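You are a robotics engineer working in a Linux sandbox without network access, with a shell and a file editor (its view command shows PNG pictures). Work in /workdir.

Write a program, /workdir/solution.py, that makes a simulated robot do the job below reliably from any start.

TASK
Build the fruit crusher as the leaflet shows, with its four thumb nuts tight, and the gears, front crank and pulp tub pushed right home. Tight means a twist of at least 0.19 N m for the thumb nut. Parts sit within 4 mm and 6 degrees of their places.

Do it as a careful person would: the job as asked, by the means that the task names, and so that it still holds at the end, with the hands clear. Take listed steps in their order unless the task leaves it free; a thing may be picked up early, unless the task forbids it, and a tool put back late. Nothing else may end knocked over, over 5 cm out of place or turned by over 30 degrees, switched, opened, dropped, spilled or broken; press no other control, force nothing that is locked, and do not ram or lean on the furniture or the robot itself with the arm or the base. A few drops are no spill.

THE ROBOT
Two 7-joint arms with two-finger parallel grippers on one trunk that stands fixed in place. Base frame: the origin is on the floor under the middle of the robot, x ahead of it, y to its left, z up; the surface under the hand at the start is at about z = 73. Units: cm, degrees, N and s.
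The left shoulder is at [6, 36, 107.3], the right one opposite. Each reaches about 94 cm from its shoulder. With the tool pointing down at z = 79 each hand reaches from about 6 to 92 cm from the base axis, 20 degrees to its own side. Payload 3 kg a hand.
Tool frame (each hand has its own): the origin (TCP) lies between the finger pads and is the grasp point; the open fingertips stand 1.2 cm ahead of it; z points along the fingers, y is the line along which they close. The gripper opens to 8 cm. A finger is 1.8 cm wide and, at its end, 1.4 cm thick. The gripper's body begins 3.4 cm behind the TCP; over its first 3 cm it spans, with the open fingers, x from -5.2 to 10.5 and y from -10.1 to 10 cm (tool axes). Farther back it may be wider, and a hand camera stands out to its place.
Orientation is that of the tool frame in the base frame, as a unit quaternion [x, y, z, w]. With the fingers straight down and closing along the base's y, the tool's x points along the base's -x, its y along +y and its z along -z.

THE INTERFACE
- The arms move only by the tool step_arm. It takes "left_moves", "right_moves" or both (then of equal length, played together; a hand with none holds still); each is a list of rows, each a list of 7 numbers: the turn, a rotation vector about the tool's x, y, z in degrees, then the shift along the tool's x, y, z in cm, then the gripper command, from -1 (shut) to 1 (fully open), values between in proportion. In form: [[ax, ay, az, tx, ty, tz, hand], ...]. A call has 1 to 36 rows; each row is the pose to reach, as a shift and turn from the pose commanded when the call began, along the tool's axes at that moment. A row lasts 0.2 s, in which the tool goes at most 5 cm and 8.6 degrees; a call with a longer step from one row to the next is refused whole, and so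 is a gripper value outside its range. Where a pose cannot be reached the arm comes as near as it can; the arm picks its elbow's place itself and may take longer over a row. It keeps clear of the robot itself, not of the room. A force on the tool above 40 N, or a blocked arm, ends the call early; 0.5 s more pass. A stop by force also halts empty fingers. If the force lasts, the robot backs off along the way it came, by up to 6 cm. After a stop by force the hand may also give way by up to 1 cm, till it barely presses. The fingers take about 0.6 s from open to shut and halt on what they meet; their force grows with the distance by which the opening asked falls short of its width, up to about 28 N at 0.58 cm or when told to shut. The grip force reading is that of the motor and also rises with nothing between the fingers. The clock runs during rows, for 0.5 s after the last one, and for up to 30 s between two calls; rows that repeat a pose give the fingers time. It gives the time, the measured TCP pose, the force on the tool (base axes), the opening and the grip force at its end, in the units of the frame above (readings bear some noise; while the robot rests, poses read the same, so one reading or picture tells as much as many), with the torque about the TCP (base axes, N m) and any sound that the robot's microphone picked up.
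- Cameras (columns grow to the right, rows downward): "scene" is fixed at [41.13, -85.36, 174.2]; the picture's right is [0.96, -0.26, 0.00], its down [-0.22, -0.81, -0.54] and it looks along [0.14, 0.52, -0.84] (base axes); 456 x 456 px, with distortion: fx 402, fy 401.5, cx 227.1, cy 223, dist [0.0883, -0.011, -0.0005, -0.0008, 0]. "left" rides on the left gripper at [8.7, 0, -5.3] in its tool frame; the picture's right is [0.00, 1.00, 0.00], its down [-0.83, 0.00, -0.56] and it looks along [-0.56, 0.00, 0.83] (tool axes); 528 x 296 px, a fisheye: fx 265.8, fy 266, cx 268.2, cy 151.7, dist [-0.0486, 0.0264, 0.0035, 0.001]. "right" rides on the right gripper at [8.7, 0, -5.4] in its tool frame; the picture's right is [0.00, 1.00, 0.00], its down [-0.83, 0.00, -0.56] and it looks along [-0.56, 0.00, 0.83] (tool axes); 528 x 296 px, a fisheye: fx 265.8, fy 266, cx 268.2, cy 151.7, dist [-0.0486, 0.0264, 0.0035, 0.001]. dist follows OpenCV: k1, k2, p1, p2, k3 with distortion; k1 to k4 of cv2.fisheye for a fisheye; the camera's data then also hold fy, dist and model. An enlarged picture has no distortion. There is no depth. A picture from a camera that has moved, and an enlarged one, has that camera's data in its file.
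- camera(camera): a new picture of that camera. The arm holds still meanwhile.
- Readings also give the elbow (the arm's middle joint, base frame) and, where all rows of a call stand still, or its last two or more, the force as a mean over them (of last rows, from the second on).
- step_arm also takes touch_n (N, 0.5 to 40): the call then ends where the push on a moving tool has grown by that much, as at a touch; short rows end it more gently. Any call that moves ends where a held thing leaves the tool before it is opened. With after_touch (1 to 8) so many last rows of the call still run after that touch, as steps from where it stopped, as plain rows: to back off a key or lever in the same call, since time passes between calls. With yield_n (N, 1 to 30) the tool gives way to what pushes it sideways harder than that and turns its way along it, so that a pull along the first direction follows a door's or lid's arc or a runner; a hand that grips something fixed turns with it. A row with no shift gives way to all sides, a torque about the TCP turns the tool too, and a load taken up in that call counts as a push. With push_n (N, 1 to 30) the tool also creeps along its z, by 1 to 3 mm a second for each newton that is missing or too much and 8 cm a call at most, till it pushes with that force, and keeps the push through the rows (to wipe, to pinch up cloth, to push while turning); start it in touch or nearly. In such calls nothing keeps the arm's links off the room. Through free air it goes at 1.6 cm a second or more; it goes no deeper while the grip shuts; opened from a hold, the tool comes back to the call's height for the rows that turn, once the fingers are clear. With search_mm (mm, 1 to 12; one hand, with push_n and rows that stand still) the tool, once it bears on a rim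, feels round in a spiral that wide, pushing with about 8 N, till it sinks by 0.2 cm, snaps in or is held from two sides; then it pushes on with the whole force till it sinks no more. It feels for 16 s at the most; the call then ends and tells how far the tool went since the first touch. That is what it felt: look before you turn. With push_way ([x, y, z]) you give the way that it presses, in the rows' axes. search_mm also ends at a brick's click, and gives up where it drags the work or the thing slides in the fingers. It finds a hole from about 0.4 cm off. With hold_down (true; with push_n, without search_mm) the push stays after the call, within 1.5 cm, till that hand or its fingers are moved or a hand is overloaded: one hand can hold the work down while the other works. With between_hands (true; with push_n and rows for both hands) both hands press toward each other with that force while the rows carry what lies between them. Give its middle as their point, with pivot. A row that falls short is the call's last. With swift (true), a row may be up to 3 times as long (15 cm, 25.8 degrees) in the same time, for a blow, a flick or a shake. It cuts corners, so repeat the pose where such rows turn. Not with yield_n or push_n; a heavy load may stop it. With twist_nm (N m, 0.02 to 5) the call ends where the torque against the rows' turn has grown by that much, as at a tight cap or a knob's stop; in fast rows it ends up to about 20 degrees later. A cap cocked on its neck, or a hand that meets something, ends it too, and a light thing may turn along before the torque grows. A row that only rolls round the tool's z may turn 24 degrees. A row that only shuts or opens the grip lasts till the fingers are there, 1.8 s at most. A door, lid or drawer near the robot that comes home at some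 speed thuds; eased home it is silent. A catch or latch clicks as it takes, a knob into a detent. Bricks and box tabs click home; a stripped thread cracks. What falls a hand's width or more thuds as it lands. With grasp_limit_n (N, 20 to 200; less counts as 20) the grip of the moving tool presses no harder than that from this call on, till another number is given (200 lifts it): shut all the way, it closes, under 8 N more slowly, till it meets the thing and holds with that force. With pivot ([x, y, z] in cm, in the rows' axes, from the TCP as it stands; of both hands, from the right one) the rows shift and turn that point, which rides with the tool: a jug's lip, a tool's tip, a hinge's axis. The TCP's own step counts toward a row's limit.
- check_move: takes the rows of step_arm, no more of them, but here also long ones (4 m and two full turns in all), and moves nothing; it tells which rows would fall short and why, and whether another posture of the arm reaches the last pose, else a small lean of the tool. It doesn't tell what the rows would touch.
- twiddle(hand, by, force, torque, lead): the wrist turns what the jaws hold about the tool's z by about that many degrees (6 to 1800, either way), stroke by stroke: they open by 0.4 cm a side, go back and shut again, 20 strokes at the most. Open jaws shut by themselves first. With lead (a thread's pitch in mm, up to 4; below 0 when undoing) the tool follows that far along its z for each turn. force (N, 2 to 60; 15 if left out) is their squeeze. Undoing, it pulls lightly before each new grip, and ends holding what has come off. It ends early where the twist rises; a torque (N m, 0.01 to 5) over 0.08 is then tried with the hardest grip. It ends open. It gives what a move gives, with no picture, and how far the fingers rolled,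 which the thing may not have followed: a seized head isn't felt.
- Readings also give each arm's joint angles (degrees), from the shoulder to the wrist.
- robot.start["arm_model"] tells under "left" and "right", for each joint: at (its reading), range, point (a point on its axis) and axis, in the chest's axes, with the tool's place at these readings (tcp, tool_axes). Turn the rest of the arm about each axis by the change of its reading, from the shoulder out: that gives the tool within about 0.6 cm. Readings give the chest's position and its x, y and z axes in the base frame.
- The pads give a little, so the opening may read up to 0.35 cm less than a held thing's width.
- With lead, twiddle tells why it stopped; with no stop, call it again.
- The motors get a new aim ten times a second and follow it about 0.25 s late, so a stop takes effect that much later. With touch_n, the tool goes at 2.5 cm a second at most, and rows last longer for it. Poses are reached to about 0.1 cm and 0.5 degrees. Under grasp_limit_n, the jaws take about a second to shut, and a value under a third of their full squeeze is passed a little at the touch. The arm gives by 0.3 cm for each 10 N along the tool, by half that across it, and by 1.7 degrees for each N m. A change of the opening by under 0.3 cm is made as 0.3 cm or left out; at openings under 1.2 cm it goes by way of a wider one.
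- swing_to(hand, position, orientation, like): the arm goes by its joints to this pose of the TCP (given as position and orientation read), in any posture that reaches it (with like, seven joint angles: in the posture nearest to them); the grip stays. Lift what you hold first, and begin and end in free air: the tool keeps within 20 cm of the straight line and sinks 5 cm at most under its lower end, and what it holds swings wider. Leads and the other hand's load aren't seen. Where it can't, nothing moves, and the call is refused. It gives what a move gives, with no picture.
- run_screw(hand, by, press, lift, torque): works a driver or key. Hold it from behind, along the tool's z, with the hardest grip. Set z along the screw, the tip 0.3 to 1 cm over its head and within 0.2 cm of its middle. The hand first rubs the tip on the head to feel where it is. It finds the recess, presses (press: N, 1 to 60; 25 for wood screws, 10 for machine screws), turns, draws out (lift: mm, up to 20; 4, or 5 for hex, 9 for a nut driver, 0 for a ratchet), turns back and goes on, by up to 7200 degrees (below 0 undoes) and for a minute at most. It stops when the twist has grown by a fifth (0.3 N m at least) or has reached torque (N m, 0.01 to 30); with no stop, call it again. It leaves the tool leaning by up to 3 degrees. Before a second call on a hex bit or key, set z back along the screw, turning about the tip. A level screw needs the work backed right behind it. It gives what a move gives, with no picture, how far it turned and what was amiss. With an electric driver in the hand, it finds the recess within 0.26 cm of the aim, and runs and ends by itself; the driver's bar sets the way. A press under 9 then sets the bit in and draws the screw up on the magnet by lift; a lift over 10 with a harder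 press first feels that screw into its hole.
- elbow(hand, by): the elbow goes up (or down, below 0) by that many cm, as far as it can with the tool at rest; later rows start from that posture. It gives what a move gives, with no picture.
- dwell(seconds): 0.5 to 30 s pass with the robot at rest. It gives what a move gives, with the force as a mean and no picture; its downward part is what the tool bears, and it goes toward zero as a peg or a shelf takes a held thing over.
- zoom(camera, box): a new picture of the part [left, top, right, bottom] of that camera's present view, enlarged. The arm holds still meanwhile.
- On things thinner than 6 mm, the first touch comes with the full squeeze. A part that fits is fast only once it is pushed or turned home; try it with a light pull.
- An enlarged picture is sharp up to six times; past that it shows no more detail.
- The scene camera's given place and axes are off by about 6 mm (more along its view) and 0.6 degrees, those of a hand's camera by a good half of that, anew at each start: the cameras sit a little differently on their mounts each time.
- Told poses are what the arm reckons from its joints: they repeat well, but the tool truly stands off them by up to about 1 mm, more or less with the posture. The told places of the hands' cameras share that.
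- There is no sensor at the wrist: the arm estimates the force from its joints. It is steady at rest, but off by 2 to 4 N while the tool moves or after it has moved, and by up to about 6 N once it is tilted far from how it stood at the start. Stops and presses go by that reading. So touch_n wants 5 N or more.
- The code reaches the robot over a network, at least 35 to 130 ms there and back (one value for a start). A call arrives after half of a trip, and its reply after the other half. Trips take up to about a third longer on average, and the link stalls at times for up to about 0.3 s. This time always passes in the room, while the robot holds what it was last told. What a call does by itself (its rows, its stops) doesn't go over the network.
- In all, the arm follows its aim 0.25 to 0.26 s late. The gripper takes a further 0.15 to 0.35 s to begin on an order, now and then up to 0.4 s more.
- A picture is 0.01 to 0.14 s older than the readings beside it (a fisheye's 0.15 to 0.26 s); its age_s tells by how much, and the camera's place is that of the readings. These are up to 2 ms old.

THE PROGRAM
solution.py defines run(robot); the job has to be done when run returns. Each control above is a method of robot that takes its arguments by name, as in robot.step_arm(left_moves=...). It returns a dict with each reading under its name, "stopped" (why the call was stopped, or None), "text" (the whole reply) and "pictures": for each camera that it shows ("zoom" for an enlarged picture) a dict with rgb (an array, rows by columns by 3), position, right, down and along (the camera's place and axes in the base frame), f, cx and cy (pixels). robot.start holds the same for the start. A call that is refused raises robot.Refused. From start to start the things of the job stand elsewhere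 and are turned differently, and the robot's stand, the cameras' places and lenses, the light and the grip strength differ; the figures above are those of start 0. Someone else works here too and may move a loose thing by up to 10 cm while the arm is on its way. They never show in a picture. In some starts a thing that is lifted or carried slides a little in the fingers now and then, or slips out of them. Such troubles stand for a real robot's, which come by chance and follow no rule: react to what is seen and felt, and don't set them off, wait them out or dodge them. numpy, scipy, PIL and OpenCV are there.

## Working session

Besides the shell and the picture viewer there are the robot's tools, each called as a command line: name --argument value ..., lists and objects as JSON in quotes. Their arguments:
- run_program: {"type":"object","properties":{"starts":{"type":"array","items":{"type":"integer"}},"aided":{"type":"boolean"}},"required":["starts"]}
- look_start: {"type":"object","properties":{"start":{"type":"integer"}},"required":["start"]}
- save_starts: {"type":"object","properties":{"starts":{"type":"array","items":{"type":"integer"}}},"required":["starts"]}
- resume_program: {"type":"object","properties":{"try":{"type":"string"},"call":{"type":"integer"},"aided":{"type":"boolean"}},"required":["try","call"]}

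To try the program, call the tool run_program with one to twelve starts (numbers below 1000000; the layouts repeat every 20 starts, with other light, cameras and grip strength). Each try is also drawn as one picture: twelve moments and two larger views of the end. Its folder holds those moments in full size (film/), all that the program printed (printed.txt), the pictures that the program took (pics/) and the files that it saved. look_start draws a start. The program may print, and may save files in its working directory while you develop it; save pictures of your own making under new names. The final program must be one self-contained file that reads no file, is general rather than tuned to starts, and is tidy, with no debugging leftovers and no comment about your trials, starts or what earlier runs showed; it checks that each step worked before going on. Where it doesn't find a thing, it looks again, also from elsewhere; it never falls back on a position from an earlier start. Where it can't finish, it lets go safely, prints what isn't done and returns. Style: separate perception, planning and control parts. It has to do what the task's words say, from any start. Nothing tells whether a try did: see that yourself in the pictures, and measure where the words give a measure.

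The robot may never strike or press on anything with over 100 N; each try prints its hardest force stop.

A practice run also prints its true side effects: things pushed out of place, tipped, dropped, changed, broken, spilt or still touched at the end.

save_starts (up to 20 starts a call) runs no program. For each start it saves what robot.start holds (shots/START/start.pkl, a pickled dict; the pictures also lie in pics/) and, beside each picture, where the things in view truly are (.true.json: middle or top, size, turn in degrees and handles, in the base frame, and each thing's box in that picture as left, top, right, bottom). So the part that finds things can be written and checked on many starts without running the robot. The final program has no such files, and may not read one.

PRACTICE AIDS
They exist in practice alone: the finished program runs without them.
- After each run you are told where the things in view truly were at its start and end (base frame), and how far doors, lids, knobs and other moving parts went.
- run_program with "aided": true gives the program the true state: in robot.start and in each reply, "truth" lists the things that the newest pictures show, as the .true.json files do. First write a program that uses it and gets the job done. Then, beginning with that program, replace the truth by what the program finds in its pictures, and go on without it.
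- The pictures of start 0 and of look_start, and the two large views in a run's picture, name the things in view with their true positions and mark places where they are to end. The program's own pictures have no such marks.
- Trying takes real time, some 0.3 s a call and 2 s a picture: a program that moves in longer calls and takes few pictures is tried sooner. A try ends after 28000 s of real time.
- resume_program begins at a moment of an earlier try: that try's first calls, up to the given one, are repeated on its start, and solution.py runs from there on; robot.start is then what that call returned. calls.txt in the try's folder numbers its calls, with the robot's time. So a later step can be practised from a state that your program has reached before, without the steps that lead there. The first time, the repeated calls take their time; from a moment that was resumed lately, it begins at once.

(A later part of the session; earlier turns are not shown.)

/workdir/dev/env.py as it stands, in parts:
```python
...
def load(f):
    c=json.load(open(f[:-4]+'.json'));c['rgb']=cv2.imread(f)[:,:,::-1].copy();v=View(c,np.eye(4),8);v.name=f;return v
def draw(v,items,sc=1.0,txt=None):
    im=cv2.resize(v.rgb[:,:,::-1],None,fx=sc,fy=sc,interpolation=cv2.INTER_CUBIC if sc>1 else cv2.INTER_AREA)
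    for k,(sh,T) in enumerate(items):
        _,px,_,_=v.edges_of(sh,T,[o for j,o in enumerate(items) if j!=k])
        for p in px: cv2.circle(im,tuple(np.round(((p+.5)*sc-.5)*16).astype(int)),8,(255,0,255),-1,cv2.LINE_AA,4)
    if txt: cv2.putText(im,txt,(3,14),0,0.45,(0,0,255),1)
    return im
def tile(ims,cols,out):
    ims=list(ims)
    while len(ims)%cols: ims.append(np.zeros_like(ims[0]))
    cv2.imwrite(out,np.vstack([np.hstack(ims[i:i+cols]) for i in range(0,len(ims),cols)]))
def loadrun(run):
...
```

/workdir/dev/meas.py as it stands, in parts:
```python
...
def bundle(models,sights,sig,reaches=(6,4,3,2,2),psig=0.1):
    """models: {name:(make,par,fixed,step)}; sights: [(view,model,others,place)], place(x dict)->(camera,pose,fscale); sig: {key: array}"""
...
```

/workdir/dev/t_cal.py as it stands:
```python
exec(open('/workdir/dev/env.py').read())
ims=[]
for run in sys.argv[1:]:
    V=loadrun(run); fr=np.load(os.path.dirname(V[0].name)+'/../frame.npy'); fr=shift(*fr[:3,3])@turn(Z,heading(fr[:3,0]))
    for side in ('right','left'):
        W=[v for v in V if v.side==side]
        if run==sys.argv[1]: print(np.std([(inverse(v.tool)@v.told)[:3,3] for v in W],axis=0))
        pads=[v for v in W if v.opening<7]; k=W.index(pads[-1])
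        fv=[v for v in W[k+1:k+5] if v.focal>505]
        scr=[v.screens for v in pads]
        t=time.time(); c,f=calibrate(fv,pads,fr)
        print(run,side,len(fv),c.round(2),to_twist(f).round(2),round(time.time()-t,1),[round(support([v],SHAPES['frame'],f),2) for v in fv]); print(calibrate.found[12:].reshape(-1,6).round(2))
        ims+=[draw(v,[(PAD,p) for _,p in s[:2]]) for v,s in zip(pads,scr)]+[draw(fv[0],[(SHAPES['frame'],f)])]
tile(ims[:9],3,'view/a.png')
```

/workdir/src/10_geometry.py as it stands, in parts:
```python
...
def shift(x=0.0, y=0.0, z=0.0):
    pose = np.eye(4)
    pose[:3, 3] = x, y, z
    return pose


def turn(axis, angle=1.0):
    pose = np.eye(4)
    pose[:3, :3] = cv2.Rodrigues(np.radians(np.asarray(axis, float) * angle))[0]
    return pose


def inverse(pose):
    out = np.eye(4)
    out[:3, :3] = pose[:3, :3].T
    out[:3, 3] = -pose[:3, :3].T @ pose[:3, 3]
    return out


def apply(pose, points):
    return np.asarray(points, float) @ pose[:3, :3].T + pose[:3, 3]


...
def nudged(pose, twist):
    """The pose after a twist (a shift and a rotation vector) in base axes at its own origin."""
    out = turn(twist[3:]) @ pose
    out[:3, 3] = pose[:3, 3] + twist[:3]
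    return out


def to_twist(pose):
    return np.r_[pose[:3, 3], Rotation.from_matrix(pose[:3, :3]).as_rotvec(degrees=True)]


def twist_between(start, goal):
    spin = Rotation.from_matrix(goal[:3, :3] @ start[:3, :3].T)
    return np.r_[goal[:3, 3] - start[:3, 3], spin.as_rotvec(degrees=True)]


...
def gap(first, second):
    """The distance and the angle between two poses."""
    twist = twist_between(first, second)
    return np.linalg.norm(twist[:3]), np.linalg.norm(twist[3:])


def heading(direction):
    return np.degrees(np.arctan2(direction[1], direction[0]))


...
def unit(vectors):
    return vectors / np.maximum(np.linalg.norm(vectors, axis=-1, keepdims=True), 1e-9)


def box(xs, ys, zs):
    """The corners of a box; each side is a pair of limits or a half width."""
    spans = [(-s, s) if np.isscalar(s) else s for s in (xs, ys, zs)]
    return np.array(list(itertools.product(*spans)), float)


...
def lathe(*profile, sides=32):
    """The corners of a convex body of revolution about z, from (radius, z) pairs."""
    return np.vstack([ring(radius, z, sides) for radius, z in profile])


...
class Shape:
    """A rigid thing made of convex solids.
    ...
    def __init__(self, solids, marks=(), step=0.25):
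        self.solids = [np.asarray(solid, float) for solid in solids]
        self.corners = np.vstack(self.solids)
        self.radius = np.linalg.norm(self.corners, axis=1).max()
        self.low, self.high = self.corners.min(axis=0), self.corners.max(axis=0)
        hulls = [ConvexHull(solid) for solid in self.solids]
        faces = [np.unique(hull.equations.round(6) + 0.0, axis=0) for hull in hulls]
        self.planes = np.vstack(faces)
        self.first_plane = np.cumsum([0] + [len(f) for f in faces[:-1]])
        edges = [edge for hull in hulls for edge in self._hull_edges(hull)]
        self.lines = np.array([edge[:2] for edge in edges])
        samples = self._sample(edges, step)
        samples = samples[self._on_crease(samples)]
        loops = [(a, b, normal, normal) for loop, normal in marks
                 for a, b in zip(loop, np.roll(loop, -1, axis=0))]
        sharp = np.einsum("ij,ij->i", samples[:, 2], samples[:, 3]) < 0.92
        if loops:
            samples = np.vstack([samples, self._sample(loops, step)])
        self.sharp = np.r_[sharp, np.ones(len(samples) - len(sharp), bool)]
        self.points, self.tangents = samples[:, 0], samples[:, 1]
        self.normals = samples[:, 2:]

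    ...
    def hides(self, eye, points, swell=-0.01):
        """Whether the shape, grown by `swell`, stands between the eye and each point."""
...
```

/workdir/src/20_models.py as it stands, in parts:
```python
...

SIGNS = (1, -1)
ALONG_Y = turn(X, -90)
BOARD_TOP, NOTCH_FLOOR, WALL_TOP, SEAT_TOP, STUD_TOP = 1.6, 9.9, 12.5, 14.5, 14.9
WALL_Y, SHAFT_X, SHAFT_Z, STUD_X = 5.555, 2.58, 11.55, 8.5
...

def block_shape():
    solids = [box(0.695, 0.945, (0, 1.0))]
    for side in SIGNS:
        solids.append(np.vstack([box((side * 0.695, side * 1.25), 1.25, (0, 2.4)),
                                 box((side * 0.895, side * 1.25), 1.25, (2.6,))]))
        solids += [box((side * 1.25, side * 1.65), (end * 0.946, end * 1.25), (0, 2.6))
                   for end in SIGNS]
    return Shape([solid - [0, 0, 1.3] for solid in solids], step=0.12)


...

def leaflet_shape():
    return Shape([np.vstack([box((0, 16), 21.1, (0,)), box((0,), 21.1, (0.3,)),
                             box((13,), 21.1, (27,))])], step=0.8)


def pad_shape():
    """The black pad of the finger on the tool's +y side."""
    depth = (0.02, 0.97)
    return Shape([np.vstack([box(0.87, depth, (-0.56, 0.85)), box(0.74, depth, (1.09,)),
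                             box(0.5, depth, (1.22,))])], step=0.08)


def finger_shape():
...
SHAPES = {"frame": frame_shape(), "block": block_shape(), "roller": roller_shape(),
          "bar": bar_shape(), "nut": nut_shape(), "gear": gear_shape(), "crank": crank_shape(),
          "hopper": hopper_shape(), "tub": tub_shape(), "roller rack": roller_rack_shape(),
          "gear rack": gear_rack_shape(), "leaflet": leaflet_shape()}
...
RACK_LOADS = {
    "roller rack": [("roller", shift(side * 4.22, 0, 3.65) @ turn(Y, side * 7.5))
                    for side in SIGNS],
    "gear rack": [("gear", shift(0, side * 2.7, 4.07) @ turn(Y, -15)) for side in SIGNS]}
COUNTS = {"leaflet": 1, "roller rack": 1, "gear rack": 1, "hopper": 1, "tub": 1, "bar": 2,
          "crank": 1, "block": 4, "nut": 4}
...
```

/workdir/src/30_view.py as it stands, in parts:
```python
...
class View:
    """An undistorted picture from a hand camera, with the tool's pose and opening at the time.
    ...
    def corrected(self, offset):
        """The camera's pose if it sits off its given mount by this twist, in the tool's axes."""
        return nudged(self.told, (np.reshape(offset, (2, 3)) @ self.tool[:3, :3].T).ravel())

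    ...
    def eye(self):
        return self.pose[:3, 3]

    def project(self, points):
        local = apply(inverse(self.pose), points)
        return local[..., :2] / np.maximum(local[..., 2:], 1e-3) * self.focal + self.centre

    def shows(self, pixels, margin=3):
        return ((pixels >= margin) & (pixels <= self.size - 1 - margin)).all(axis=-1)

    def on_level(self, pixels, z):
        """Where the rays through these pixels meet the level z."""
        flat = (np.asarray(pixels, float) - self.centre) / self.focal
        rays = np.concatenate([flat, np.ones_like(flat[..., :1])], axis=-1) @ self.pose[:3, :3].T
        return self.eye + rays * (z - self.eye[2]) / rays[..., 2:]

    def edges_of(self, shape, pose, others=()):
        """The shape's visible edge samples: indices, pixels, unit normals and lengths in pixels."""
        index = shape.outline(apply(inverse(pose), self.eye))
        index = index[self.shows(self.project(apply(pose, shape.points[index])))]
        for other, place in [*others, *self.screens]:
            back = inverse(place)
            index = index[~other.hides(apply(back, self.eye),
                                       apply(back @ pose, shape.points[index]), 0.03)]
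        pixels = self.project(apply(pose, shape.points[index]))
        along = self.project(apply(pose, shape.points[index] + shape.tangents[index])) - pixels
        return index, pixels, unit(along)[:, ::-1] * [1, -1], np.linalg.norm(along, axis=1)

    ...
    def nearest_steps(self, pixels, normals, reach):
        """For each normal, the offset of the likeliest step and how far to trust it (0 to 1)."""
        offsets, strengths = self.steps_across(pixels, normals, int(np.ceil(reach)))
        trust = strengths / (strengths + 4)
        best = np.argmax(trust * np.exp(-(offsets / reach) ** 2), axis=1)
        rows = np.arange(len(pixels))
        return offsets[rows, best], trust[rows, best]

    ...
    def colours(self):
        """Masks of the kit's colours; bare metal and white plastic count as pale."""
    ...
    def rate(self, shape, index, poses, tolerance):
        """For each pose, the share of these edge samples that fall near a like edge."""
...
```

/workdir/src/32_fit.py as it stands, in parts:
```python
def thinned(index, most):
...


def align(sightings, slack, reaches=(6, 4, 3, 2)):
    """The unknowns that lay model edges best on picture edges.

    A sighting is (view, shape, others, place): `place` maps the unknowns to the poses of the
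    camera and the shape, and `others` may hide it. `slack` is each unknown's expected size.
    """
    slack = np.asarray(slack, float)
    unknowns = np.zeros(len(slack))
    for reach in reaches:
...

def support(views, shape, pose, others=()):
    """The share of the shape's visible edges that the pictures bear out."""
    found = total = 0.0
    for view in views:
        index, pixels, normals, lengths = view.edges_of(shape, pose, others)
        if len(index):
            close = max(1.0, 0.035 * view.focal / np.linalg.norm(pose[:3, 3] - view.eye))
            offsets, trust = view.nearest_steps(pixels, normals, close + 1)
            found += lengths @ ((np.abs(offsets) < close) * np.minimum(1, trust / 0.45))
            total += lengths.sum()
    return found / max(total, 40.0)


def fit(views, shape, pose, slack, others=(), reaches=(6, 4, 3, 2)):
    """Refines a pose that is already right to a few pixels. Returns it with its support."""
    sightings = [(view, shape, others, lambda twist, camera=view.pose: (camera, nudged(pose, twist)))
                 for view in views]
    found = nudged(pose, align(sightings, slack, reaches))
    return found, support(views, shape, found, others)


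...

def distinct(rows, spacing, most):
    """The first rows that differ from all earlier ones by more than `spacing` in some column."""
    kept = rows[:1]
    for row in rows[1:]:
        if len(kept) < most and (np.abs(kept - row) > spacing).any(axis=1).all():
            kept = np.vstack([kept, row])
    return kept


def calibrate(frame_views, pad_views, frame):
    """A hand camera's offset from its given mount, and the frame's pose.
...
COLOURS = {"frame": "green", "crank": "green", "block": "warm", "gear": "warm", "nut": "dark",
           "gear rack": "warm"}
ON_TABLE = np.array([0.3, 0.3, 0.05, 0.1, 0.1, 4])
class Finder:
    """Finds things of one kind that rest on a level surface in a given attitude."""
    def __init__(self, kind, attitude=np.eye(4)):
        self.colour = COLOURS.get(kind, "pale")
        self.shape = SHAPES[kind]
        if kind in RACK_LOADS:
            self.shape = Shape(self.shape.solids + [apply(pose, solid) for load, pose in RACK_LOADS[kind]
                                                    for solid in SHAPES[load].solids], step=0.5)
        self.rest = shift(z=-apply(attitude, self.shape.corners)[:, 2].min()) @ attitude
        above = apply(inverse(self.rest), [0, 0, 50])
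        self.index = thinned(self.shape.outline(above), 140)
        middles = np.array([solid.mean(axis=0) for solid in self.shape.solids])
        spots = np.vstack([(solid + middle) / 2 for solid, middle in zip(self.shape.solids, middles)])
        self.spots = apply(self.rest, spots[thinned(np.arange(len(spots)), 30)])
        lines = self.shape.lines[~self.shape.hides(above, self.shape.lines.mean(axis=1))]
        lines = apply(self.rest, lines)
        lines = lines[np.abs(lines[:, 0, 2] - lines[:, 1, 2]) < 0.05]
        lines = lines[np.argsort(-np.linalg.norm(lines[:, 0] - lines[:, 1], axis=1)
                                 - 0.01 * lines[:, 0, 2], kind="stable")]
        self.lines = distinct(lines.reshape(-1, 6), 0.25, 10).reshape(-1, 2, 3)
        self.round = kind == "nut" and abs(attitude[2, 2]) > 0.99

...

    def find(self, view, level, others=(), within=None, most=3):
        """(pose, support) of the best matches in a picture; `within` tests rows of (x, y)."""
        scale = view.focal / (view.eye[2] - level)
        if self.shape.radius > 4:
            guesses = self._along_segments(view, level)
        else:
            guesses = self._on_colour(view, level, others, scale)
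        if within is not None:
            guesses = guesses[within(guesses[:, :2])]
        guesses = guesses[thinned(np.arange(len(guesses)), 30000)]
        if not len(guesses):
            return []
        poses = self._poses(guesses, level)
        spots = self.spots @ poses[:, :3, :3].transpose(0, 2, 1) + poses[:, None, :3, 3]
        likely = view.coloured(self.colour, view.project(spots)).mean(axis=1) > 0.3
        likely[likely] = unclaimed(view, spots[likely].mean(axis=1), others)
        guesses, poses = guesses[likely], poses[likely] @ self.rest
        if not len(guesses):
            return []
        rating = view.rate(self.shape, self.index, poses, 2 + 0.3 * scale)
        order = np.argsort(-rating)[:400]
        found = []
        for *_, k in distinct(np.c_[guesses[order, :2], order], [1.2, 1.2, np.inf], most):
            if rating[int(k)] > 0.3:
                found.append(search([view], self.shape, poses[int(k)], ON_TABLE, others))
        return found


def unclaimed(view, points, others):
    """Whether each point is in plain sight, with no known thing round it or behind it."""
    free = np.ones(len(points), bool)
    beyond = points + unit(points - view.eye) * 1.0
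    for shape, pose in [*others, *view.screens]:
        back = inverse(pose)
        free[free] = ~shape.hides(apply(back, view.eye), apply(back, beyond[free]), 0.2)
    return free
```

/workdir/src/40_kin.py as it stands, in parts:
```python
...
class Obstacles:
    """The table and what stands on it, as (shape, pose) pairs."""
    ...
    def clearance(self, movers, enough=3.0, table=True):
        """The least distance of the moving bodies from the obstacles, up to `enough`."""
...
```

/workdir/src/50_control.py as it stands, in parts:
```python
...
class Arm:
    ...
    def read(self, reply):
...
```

View /workdir/view/a.png

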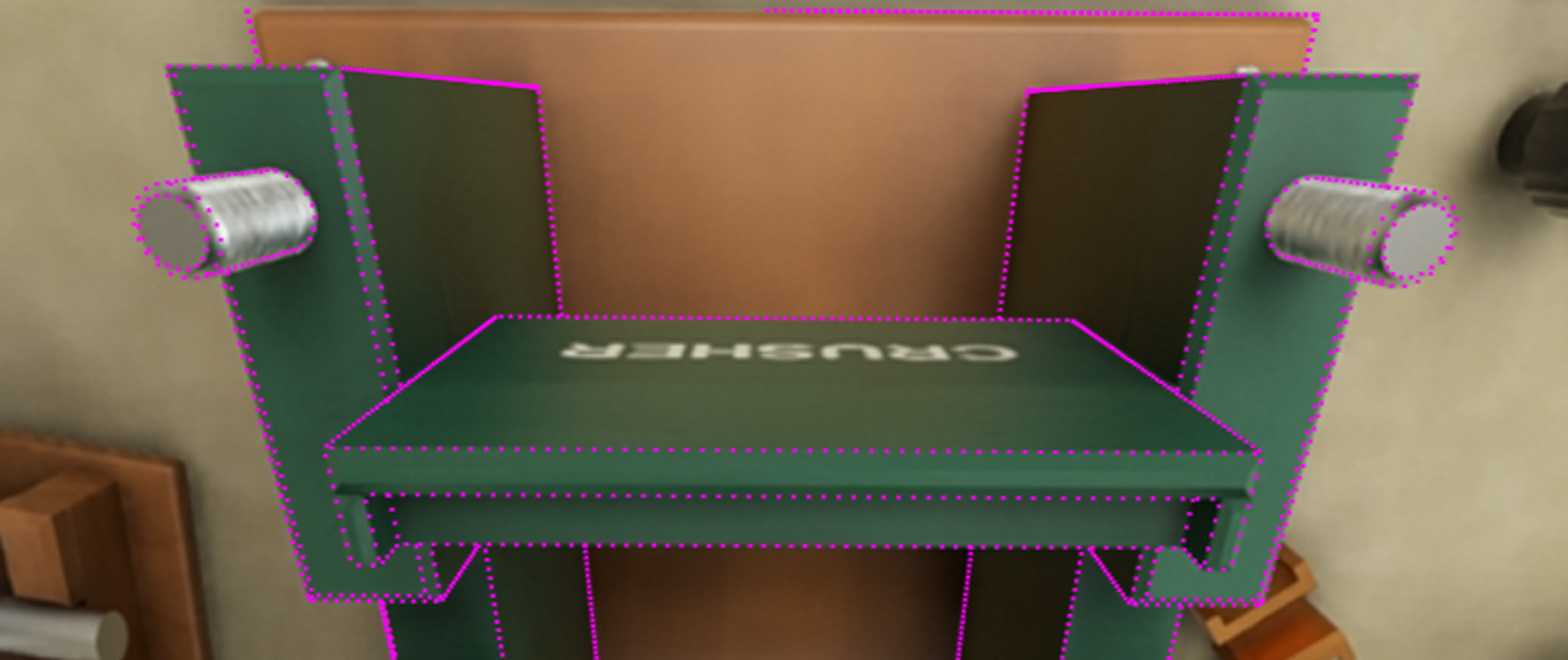

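```bash
cd /workdir && python3 - <<'EOF'
s=open('src/20_models.py').read()
a=s.index('BOARD_TOP, NOTCH'); b=s.index('def block_shape')
s=s[:a]+'''BOARD_TOP, NOTCH_FLOOR, WALL_TOP, SEAT_TOP, STUD_TOP, RIM_TOP = 1.6, 9.9, 12.5, 14.5, 14.9, 15.2
WALL_Y, SHAFT_X, SHAFT_Z, STUD_X = 5.6, 2.6, 11.55, 8.5
SHOULDER_Y, SHAFT_END_Y = -7.0, -10.42


def chamfered(xs, ys, zs, cut):
    """A box with its top edges cut off."""
    corners = box(xs, ys, (zs[0], zs[1] - cut))
    low, high = corners.min(axis=0) + cut, corners.max(axis=0) - cut
    return np.vstack([corners, box((low[0], high[0]), (low[1], high[1]), zs[1:])])


def frame_shape():
    solids = [box(10.98, 9.96, (0, BOARD_TOP)), box((6.65, 7.45), 4.7, (BOARD_TOP, 2.87))]
    for side in SIGNS:
        wall = (side * 4.7, side * 6.5)
        solids.append(box(9.8, wall, (BOARD_TOP, NOTCH_FLOOR)))
        solids += [chamfered(span, wall, (NOTCH_FLOOR, WALL_TOP), 0.15)
                   for span in ((-9.8, -3.9), 1.3, (3.9, 9.8))]
        solids.append(box((side * 5.5, side * 6.7), 4.6, (7.55, SEAT_TOP)))
        solids.append(chamfered((side * 6.25, side * 6.7), 4.6, (SEAT_TOP, RIM_TOP), 0.1))
        for end in SIGNS:
            solids.append(chamfered((end * 5.5, end * 6.25), (side * 4.3, side * 4.6),
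                                    (SEAT_TOP, RIM_TOP), 0.1))
            solids.append(lathe((0.385, WALL_TOP), (0.385, STUD_TOP - 0.09), (0.295, STUD_TOP),
                                sides=16) + [end * STUD_X, side * WALL_Y, 0])
    return Shape(solids)


'''+s[b:]
s=s.replace('''depth = (0.02, 0.97)
    return Shape([np.vstack([box(0.87, depth, (-0.56, 0.85)), box(0.74, depth, (1.09,)),
                             box(0.5, depth, (1.22,))])], step=0.08)''','''depth = (0.005, 0.95)
    return Shape([np.vstack([box(0.878, depth, (-0.53, 0.98)), box(0.75, depth, (1.08,)),
                             box(0.51, depth, (1.21,))])], step=0.08)''')
s=s.replace('0.695, 0.945, (0, 1.0)','0.7, 0.95, (0, 1.0)').replace('side * 0.695, side * 1.25','side * 0.7, side * 1.25').replace('0.895','0.9').replace('0.946','0.951')
open('src/20_models.py','w').write(s)
EOF
python3 dev/t_cal.py 010_start38 010_start37 | grep 010_
cat >> dev/env.py <<'EOF'
NAMES={'bearing block':'block','fluted roller':'roller','gear':'gear','keeper bar':'bar','crank':'crank','hopper':'hopper','pulp tub':'tub','thumb nut':'nut'}
def truth(start):
    seen={}
    for f in glob.glob(f'/workdir/shots/{start%20}/pics/*.true.json'):
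        for t in json.load(open(f))['things']: seen[(t['name'],tuple(t['centre']))]=(NAMES[t['name']],np.array(t['centre']),t['yaw'])
    return list(seen.values())
EOF
cat > dev/t_fr.py <<'EOF'
exec(open('/workdir/dev/env.py').read())
for s in range(20):
    st=pickle.load(open(f'shots/{s}/start.pkl','rb')); p=st['pictures']['right']
    v=View(p,np.eye(4),8); n,lab,stt,cen=cv2.connectedComponentsWithStats(v.colours['green'].astype(np.uint8))
    c=cen[1+np.argmax(stt[1:,4])] if n>1 else np.zeros(2); d=(c-v.centre)/v.focal; r=np.linalg.norm(d); c=v.centre+d*np.tan(r)/r*v.focal
    print(s,v.on_level(c,82)[:2].round(),stt[1:,4].max() if n>1 else 0,st['left_position'],st['right_position'],end=' | ')
EOF
python3 dev/t_fr.py
```

```text
010_start38 right 4 [ 0.23 -0.31 -0.51 -0.07  0.1  -0.16] [ 44.86 -24.91  73.02   0.01   0.01   0.18] 2.4 [np.float64(0.77), np.float64(0.7), np.float64(0.73), np.float64(0.71)]
010_start38 left 4 [ 0.01  0.45  0.55 -0.01 -0.32 -0.08] [ 44.97 -25.05  72.93   0.     0.     0.02] 2.5 [np.float64(0.79), np.float64(0.67), np.float64(0.71), np.float64(0.7)]
010_start37 right 4 [-0.58 -0.02 -0.04 -0.24  0.09  0.01] [ 74.87 -14.99  72.98   0.01  -0.01   0.03] 2.3 [np.float64(0.72), np.float64(0.66), np.float64(0.69), np.float64(0.65)]
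010_start37 left 1 [ 0.38 -0.05 -0.43  0.07  0.06 -0.05] [ 75.12 -15.04  73.05   0.01   0.01   0.15] 0.6 [np.float64(0.7)]
0 [ 62. -21.] 7051 [48.21, 21.58, 112.2] [49.88, -17.42, 109.15] | 1 [ 61. -15.] 5663 [54.8, 20.51, 108.21] [55.37, -39.17, 109.22] | 2 [ 85. -20.] 717 [58.26, 33.78, 111.41] [60.95, -16.02, 109.5] | 3 [ 61. -10.] 6651 [55.75, 22.75, 111.96] [50.24, -17.17, 109.25] | 4 [ 62. -15.] 4198 [55.29, 21.63, 104.33] [57.36, -37.2, 113.87] | 5 [ 56. -14.] 7287 [48.86, 21.52, 112.6] [47.46, -28.45, 107.5] | 6 [ 66. -15.] 6728 [49.42, 24.66, 106.32] [55.66, -17.83, 109.08] | 7 [57. -9.] 2155 [60.14, 23.45, 105.94] [64.5, -20.13, 107.62] | 8 [55. -5.] 7864 [42.99, 36.75, 104.57] [40.87, -3.93, 105.75] | 9 [59. -7.] 7590 [58.15, 28.41, 110.74] [60.06, -26.33, 107.15] | 10 [60. -4.] 4864 [53.89, 40.46, 106.75] [62.46, -15.9, 105.96] | 11 [62. -4.] 9435 [61.69, 30.45, 113.17] [54.55, -18.15, 106.06] | 12 [50. -4.] 2928 [56.74, 33.35, 105.0] [52.48, -17.16, 110.59] | 13 [ 59. -25.] 6292 [54.22, 11.51, 108.67] [36.5, -36.29, 104.43] | 14 [ 57. -10.] 5316 [54.14, 28.77, 108.69] [49.85, -18.59, 110.92] | 15 [ 62. -20.] 6388 [52.21, 23.78, 103.69] [60.89, -33.98, 108.61] | 16 [64. -4.] 4946 [44.69, 31.61, 113.49] [62.03, -11.55, 110.36] | 17 [ 73. -15.] 6095 [53.62, 21.14, 111.69] [55.5, -28.56, 103.87] | 18 [ 49. -25.] 4526 [52.75, 9.57, 105.63] [47.92, -33.25, 110.24] | 19 [ 65. -26.] 6051 [60.57, 22.0, 104.1] [46.68, -22.08, 109.45] | 
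```

```bash
cd /workdir && cat >> dev/env.py <<'EOF'
FRAMES=[(60,-20),(60,-15),(45,-10),(60,-10),(60,-15),(55,-15),(65,-15),(50,-10),(55,-5),(55,-5),(55,-5),(60,-5),(45,-5),(60,-25),(55,-10),(60,-20),(60,-5),(75,-15),(45,-25),(65,-25)]
def survey_views(run):
    V=loadrun(run); fr=np.load(os.path.dirname(V[0].name)+'/../frame.npy'); fr=shift(*fr[:3,3])@turn(Z,heading(fr[:3,0])); out=[]
    for side in ('left','right'):
        W=[v for v in V if v.side==side]; pads=[v for v in W if v.opening<7]; k=W.index(pads[-1]); fv=[v for v in W[k+1:k+5] if v.focal>505]
        c,f=calibrate(fv,pads,fr)
        for v in W:
            if v not in pads: v.pose=v.corrected(c); out.append(v)
    return out,f
EOF
cat > dev/m_leaf.py <<'EOF'
exec(open('/workdir/dev/meas.py').read())
V,fr=survey_views('010_start38'); W=[v for v in V if v.name[-12:-9] in ('005','031','034','036','043')]
v=W[-1]; a,b=v.on_level([[38,127],[497,89]],73); print(a,b,np.linalg.norm(a-b))
T=shift(*(a+b)/2)@turn(Z,heading(b-a)-90)
def mk(w,d,h,bk): return [np.vstack([box((0,bk),w,(0,)),box((d,),w,(h,))])],[]
x,sh=bundle({'l':(mk,dict(w=21,d=13,h=27,bk=16),[],.5)},[(v,'l',(),lambda x,c=v.pose:(c,nudged(T,x['p']),1)) for v in W],{'p':[1,1,.01,.01,.01,2]},reaches=(12,12,8,6,4,3,2),psig=1)
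P=nudged(T,x['p']); print(to_twist(P)); top=sh['l'].corners[-1]*[1,0,1]; print(np.linalg.norm(top)); up=unit(top)
g=np.mgrid[0:31*25,0:44*25]/25
pts=apply(P,(30.5-g[0])[...,None]*up+(22-g[1])[...,None]*Y); im=cv2.remap(v.rgb[:,:,::-1],v.project(pts).astype(np.float32),None,cv2.INTER_CUBIC)
side=np.vstack([draw(w,[(sh['l'],P)],387/528) for w in (W[0],W[-1])])
cv2.imwrite('view/a.png',np.hstack([im[:774],side]))
EOF
python3 dev/m_leaf.py
```

```text
[ 66.90817765 -70.46937821  73.        ] [ 62.92964029 -28.03061574  73.        ] 42.62484392138058
med res 0.38
l w=21.088, d=14.930?, h=26.507?, bk=15.668?
[ 64.81097541 -49.51484532  73.01740188   0.00117238   0.0001177    5.56369409]
30.42241898022481
```

View /workdir/view/a.png

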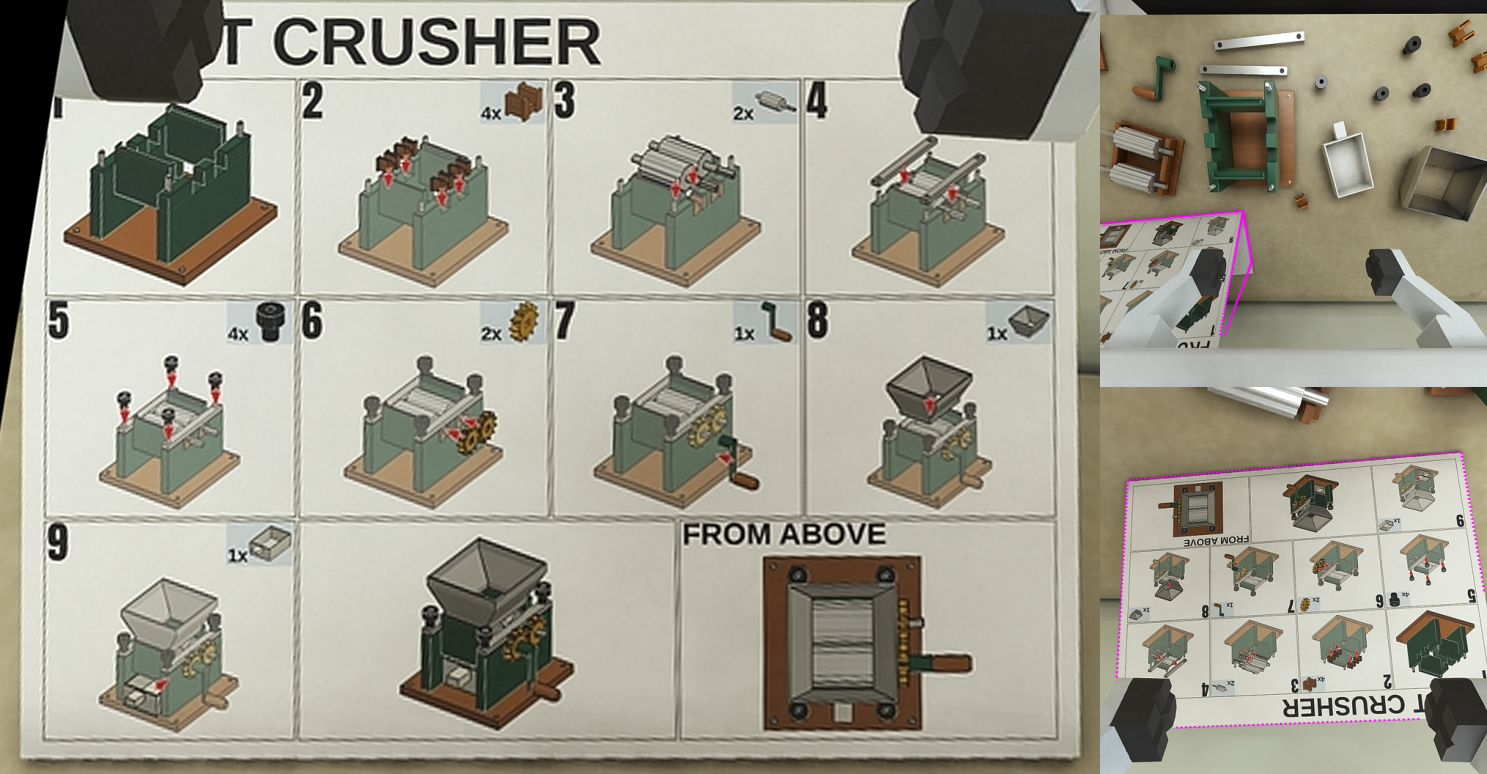

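```bash
cd /workdir && python3 - <<'EOF'
s=open('src/20_models.py').read()
a=s.index('def leaflet_shape'); b=s.index('def pad_shape')
s=s[:a]+'''def leaflet_shape():
    """The origin is the middle of the lower edge; the marks are the frames round the drawings."""
    slope = turn(Y, -60.6)
    panels = [(0.85, 27.3, 20.2, -20.2), (9.75, 18.6, 20.2, -20.2), (9.75, 27.3, 0, -10.1),
              (0.85, 27.3, 20.2, 10.1)]
    marks = [(apply(slope, box(panel[:2], panel[2:], (0,))[[0, 1, 3, 2]]), slope[:3, 2])
             for panel in panels]
    return Shape([np.vstack([box((15.7,), 21.1, (0,)), apply(slope, box((0, 30.5), 21.1, (0,)))])],
                 marks, step=0.8)


'''+s[b:]
open('src/20_models.py','w').write(s)

s=open('src/32_fit.py').read()
a=s.index('def fit('); b=s.index('def distinct')
s=s[:a]+'''def fit(views, shape, pose, slack, others=(), pivot=None, reaches=(6, 4, 3, 2)):
    """Refines a pose that is already right to a few pixels. Returns it with its support.

    `slack` tells how far the pose may shift along, and turn about, the axes of `pivot`.
    """
    pivot = shift(*pose[:3, 3]) if pivot is None else pivot
    rest = inverse(pivot) @ pose

    def place(camera):
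        return lambda twist: (camera, pivot @ from_twist(twist) @ rest)

    twist = align([(view, shape, others, place(view.pose)) for view in views], slack, reaches)
    found = pivot @ from_twist(twist) @ rest
    return found, support(views, shape, found, others)


def search(views, shape, pose, slack, others=(), pivot=None):
    """Finds a pose that may be off by two or three times `slack`. Returns it with its support."""
    slack = np.asarray(slack, float)
    pivot = shift(*pose[:3, 3]) if pivot is None else pivot
    rest = inverse(pivot) @ pose
    results = [fit(views, shape, pose, slack, others, pivot)]
    seen = [(view, thinned(index, 160)) for view in views
            if len(index := view.edges_of(shape, pose, others)[0]) > 10]
    if not seen:
        return results[0]
    random = np.random.default_rng(0)
    spread = max(slack[:3].max(), 0.6 * shape.radius * np.radians(slack[3:].max()))
    leaders = np.zeros((1, 6))
    for scale, count in ((1, 1500), (0.35, 700), (0.12, 500), (0.04, 300)):
        twists = np.resize(leaders, (count, 6)) + random.normal(size=(count, 6)) * slack * scale
        twists[:len(leaders)] = leaders
        moves = np.tile(np.eye(4), (count, 1, 1))
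        moves[:, :3, :3] = Rotation.from_rotvec(twists[:, 3:], degrees=True).as_matrix()
        moves[:, :3, 3] = twists[:, :3]
        rating = sum(view.rate(shape, index, pivot @ moves @ rest,
                               2 + 0.5 * spread * scale * view.scale_at(shape, pose))
                     for view, index in seen)
        leaders = distinct(twists[np.argsort(-rating)[:200]], slack * max(scale / 2, 0.15),
                           count // 50)
    for moved in (pivot @ from_twist(twist) for twist in leaders[:2]):
        results.append(fit(views, shape, moved @ rest, slack, others, moved))
    return max(results, key=lambda result: result[1])


'''+s[b:]
s=s.replace("0.035 * view.focal / np.linalg.norm(pose[:3, 3] - view.eye)","0.035 * view.scale_at(shape, pose)")
open('src/32_fit.py','w').write(s)

s=open('src/30_view.py').read()
s=s.replace('''    def project(self''','''    def scale_at(self, shape, pose):
        """Pixels to the cm at a body's middle."""
        return self.focal / np.linalg.norm(apply(pose, shape.middle) - self.eye)

    def project(self''')
s=s.replace('''        for other, place in [*others, *self.screens]:
            back = inverse(place)
            index = index[~other.hides(apply(back, self.eye),
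                                       apply(back @ pose, shape.points[index]), 0.03)]
''','''        index = index[self.in_sight(apply(pose, shape.points[index]), others, 0.03)]
''')
s=s.replace('''    def edges_of(self''','''    def in_sight(self, points, others, swell):
        """Whether each point is hidden neither by the hand nor by one of the other bodies."""
        free = np.ones(len(points), bool)
        rays = unit(points - self.eye)
        for shape, pose in [*self.screens, *others]:
            aside = np.linalg.norm(np.cross(rays, apply(pose, shape.middle) - self.eye), axis=1)
            near = free & (aside < shape.radius + swell)
            if near.any():
                back = inverse(pose)
                free[near] = ~shape.hides(apply(back, self.eye), apply(back, points[near]), swell)
        return free

    def edges_of(self''')
open('src/30_view.py','w').write(s)

s=open('src/10_geometry.py').read()
s=s.replace('''        self.radius = np.linalg.norm(self.corners, axis=1).max()
        self.low, self.high = self.corners.min(axis=0), self.corners.max(axis=0)
''','''        self.middle = (self.corners.min(axis=0) + self.corners.max(axis=0)) / 2
        self.radius = np.linalg.norm(self.corners - self.middle, axis=1).max()
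''').replace('def to_twist(pose)','''def from_twist(twist):
    return shift(*twist[:3]) @ turn(twist[3:])


def to_twist(pose)''')
open('src/10_geometry.py','w').write(s)

s=open('src/32_fit.py').read()
a=s.index('def unclaimed')
s=s[:a]+'''def unclaimed(view, points, others):
    """Whether each point is in plain sight, with no known thing round it or right behind it."""
    return view.in_sight(points + unit(points - view.eye), others, 0.2)
'''
open('src/32_fit.py','w').write(s)
EOF
cat > src/34_scene.py <<'EOF'


class Thing:
    def __init__(self, kind, pose):
        self.kind, self.shape, self.pose = kind, SHAPES[kind], pose
        self.fitted = kind == "frame"

    @property
    def middle(self):
        return apply(self.pose, self.shape.middle)


class Scene:
    """What the robot believes to stand where."""

    def __init__(self):
        self.level = TABLE_Z
        self.things = []

    @property
    def frame(self):
        return self.things[0].pose

    def move_frame(self, pose):
        """Takes a fresh measure of the frame; all that is fitted goes with it."""
        change = pose @ inverse(self.frame)
        for thing in self.things:
            if thing.fitted:
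                thing.pose = from_twist(to_twist(change @ thing.pose))

    def loose(self, kind):
        return [thing for thing in self.things if thing.kind == kind and not thing.fitted]

    def bodies(self, *without):
        return [(thing.shape, thing.pose) for thing in self.things if thing not in without]

    def sightings(self, views, finder, most):
        """(pose, support) of things that the views bear out and nothing known accounts for."""
        known = self.bodies()
        found = []
        for view in views:
            for pose, rating in finder.find(view, self.level, known, most + 2):
                if rating > 0.4:
                    witnesses = [v for v in views if v.shows(v.project(pose[:3, 3])) or v is view]
                    found.append(fit(witnesses, finder.shape, pose, ON_TABLE, known, reaches=(4, 3, 2)))
        kept = []
        for pose, rating in sorted(found, key=lambda result: -result[1]):
            taken = Obstacles(self.level, known + [(finder.shape, other) for other, _ in kept])
            apart = all(gap(pose, other)[0] > 1.5 for other, _ in kept)
            if rating > 0.3 and apart and taken.clearance([(finder.shape, pose)], table=False) > -0.2:
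                kept.append((pose, rating))
        note('sightings', finder.kind, [(p[:2, 3].round(1).tolist(), round(float(r), 2)) for p, r in kept[:most + 2]])  #D
        return kept[:most]

    def take_stock(self, views):
        """Adds the things of the kit that the views show. Returns the kinds still missing."""
        missing = []
        for kind, count in COUNTS.items():
            wanted = count - sum(thing.kind == kind for thing in self.things)
            found = self.sightings(views, Finder(kind), wanted) if wanted else []
            for pose, _ in found:
                self.things.append(Thing(kind, pose))
                self.things += [Thing(load, pose @ place) for load, place in RACK_LOADS.get(kind, ())]
            if len(found) < wanted:
                missing.append(kind)
        return missing
EOF
python3 - <<'EOF'
s=open('/workdir/src/32_fit.py').read()
s=s.replace('self.colour = COLOURS.get(kind, "pale")','self.kind, self.colour = kind, COLOURS.get(kind, "pale")')
s=s.replace('def find(self, view, level, others=(), within=None, most=3):','def find(self, view, level, others, most):').replace("; `within` tests rows of (x, y).",".")
s=s.replace('''        if within is not None:
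            guesses = guesses[within(guesses[:, :2])]
''','')
open('/workdir/src/32_fit.py','w').write(s)
s=open('/workdir/src/20_models.py').read()
s=s.replace('SIGNS = (1, -1)\n','SIGNS = (1, -1)\nTABLE_Z = 73.0\n')
open('/workdir/src/20_models.py','w').write(s)
EOF
cat > dev/t_stock.py <<'EOF'
exec(open('/workdir/dev/env.py').read())
def note(*a): print(round(time.time()-t0,1),*a)
for run in sys.argv[1:]:
    V,fr=survey_views(run); V=[v for v in V if 400<v.focal<505]; print(len(V))
    sc=Scene(); sc.things.append(Thing('frame',fr)); t0=time.time(); print(sc.take_stock(V))
    T=truth(int(run.split('start')[1]))
    print([(t.kind,round(float(min([np.linalg.norm(c-t.middle) for k,c,y in T if k==t.kind])),2)) for t in sc.things if t.kind in NAMES.values()])
EOF
python3 dev/t_stock.py 010_start38 010_start37
```

```text
11
1.8 sightings leaflet [([64.8, -49.4], 0.78), ([65.8, -59.7], 0.65), ([64.1, -42.3], 0.49)]
10.3 sightings roller rack [([49.3, -50.9], 0.52)]
12.8 sightings gear rack [([25.6, -61.8], 0.58)]
16.9 sightings hopper [([54.4, 18.9], 0.84), ([54.9, 21.3], 0.44)]
21.5 sightings tub [([50.5, -2.5], 0.75), ([52.7, -1.8], 0.45)]
25.7 sightings bar [([29.6, -26.2], 0.72), ([11.8, -69.3], 0.57), ([16.8, -37.0], 0.57), ([24.1, -22.5], 0.51)]
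27.1 sightings crank [([28.7, -41.6], 0.75)]
29.8 sightings block [([41.2, 20.3], 0.66), ([23.2, 20.0], 0.66), ([59.9, -12.9], 0.63), ([28.2, 25.8], 0.59)]
34.1 sightings nut [([34.3, 13.0], 0.8), ([35.0, 4.1], 0.79), ([25.7, 9.5], 0.76), ([32.6, -9.2], 0.56), ([25.2, -31.1], 0.37)]
[]
[('roller', 0.15), ('roller', 0.27), ('gear', 0.21), ('gear', 0.23), ('hopper', 0.14), ('tub', 0.15), ('bar', 0.21), ('bar', 46.64), ('crank', 0.25), ('block', 0.15), ('block', 0.12), ('block', 0.26), ('block', 0.11), ('nut', 0.14), ('nut', 8.82), ('nut', 0.12), ('nut', 0.15)]
10
1.9 sightings leaflet [([95.7, -47.6], 0.86)]
7.9 sightings roller rack [([80.0, -44.9], 0.53)]
9.1 sightings gear rack [([62.0, -54.5], 0.62)]
12.4 sightings hopper [([90.3, 21.9], 0.71)]
16.3 sightings tub [([72.9, 3.0], 0.7)]
20.8 sightings bar [([55.4, -11.9], 0.8), ([79.7, -29.5], 0.7), ([81.4, -29.5], 0.57), ([75.7, -29.5], 0.53)]
22.1 sightings crank [([61.9, -32.9], 0.76)]
23.9 sightings block [([61.6, -14.3], 0.6), ([69.5, 27.1], 0.53), ([65.5, 15.1], 0.51), ([76.1, 13.8], 0.51)]
27.2 sightings nut [([57.4, 7.6], 0.69), ([68.3, 21.2], 0.62), ([55.2, 17.3], 0.61), ([59.7, 22.8], 0.59)]
[]
[('roller', 0.09), ('roller', 0.23), ('gear', 0.14), ('gear', 0.21), ('hopper', 0.18), ('tub', 0.3), ('bar', 0.17), ('bar', 0.15), ('crank', 0.17), ('block', 0.16), ('block', 0.31), ('block', 0.17), ('block', 0.16), ('nut', 9.91), ('nut', 0.17), ('nut', 0.08), ('nut', 0.18)]
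```

```bash
cd /workdir && python3 - <<'EOF'
s=open('src/32_fit.py').read()
a=s.index('def support('); b=s.index('def fit(')
s=s[:a]+'''def support(views, shape, pose, others=()):
    """The share of the shape's visible edges that the pictures bear out.

    Edges count in three groups by direction, so that one long line doesn't pass for a thing.
    """
    found, total = np.zeros(3), np.full(3, 1e-6)
    for view in views:
        index, pixels, normals, lengths = view.edges_of(shape, pose, others)
        if len(index):
            close = max(1.2, 0.035 * view.scale_at(shape, pose))
            offsets, trust = view.nearest_steps(pixels, normals, close + 1)
            group = np.abs(shape.tangents[index]).argmax(axis=1)
            borne = (np.abs(offsets) < close) * np.minimum(1, trust / 0.45)
            found += np.bincount(group, lengths * borne, 3)
            total += np.bincount(group, lengths, 3)
    mean = np.exp(np.average(np.log(found / total + 0.03), weights=total ** 0.5)) - 0.03
    return mean * min(1, total.sum() / 40)


'''+s[b:]
open('src/32_fit.py','w').write(s)
s=open('src/34_scene.py').read()
a=s.index('    def sightings'); b=s.index('    def take_stock')
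s=s[:a]+'''    def sightings(self, views, finder, most):
        """(pose, support) of things that the views bear out and nothing known accounts for."""
        known, shape = self.bodies(), finder.shape

        def best_apart(results, least, count):
            kept = []
            for pose, rating in sorted(results, key=lambda result: -result[1]):
                rivals = known + [(shape, other) for other, _ in kept]
                if rating > least and not any(overlap((shape, pose), rival) for rival in rivals):
                    kept.append((pose, rating))
            return kept[:count]

        def in_all_views(pose):
            lengths = np.array([view.edges_of(shape, pose, known)[3].sum() for view in views])
            fits = [(fit([view], shape, pose, ON_TABLE / 2, known, reaches=(4, 2)), length ** 2)
                    for view, length in zip(views, lengths) if length >= 0.4 * lengths.max()]
            mean = np.average([[*twist_between(pose, found), rating] for (found, rating), _ in fits],
                              axis=0, weights=[weight for _, weight in fits])
            return nudged(pose, mean[:6]), mean[6]

        glimpses = [result for view in views
                    for result in finder.find(view, self.level, known, most + 2)]
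        checked = [in_all_views(pose) for pose, _ in best_apart(glimpses, 0.35, most + 4)]
        note('sightings', finder.kind, [(p[:2, 3].round(1).tolist(), round(float(r), 2)) for p, r in checked])  #D
        return best_apart(checked, 0.4, most)

'''+s[b:]
s=s.replace('''class Thing:''','''def overlap(first, second):
    """Whether two bodies share a good part of the smaller one's ground."""
    grounds = [cv2.convexHull(apply(pose, shape.corners)[:, :2].astype(np.float32))
               for shape, pose in (first, second)]
    return cv2.intersectConvexConvex(*grounds)[0] > 0.25 * min(map(cv2.contourArea, grounds))


class Thing:''',1)
open('src/34_scene.py','w').write(s)
EOF
python3 dev/t_stock.py 010_start38 010_start37 | cut -c1-200
```

```text
11
1.4 sightings leaflet [([64.8, -49.4], 0.89)]
6.8 sightings roller rack [([49.4, -51.0], 0.6)]
8.8 sightings gear rack [([25.6, -61.8], 0.67)]
11.6 sightings hopper [([54.4, 18.9], 0.79), ([48.9, -5.7], 0.22)]
14.6 sightings tub [([50.5, -2.5], 0.83)]
17.9 sightings bar [([29.6, -26.2], 0.87), ([24.1, -22.5], 0.76), ([11.8, -69.3], 0.5), ([59.4, -4.9], 0.3)]
19.1 sightings crank [([28.7, -41.6], 0.77)]
21.1 sightings block [([59.9, -13.0], 0.67), ([41.2, 20.3], 0.67), ([23.2, 20.0], 0.66), ([28.2, 25.8], 0.52)]
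24.1 sightings nut [([35.0, 4.1], 0.86), ([34.3, 13.0], 0.86), ([32.6, -9.2], 0.87), ([25.7, 9.5], 0.85), ([34.7, -8.8], 0.17)]
[]
[('roller', 0.11), ('roller', 0.17), ('gear', 0.21), ('gear', 0.22), ('hopper', 0.16), ('tub', 0.14), ('bar', 0.22), ('bar', 0.21), ('crank', 0.24), ('block', 0.12), ('block', 0.27), ('block', 0.12), 
10
1.3 sightings leaflet [([95.7, -47.7], 0.87), ([97.6, -36.3], 0.23)]
5.6 sightings roller rack [([80.0, -45.0], 0.64)]
6.6 sightings gear rack [([62.0, -54.5], 0.65)]
9.1 sightings hopper [([90.3, 22.0], 0.91)]
11.9 sightings tub [([72.7, 2.9], 0.82)]
14.9 sightings bar [([55.4, -11.9], 0.9), ([79.7, -29.5], 0.78)]
16.0 sightings crank [([61.8, -32.9], 0.76)]
17.4 sightings block [([69.6, 27.0], 0.73), ([65.4, 15.0], 0.64), ([76.0, 13.8], 0.65), ([61.7, -14.3], 0.6)]
20.0 sightings nut [([57.4, 7.6], 0.9), ([55.2, 17.3], 0.88), ([68.3, 21.2], 0.87), ([59.7, 22.7], 0.79)]
[]
[('roller', 0.11), ('roller', 0.24), ('gear', 0.12), ('gear', 0.21), ('hopper', 0.2), ('tub', 0.12), ('bar', 0.15), ('bar', 0.12), ('crank', 0.18), ('block', 0.18), ('block', 0.14), ('block', 0.14), (
```

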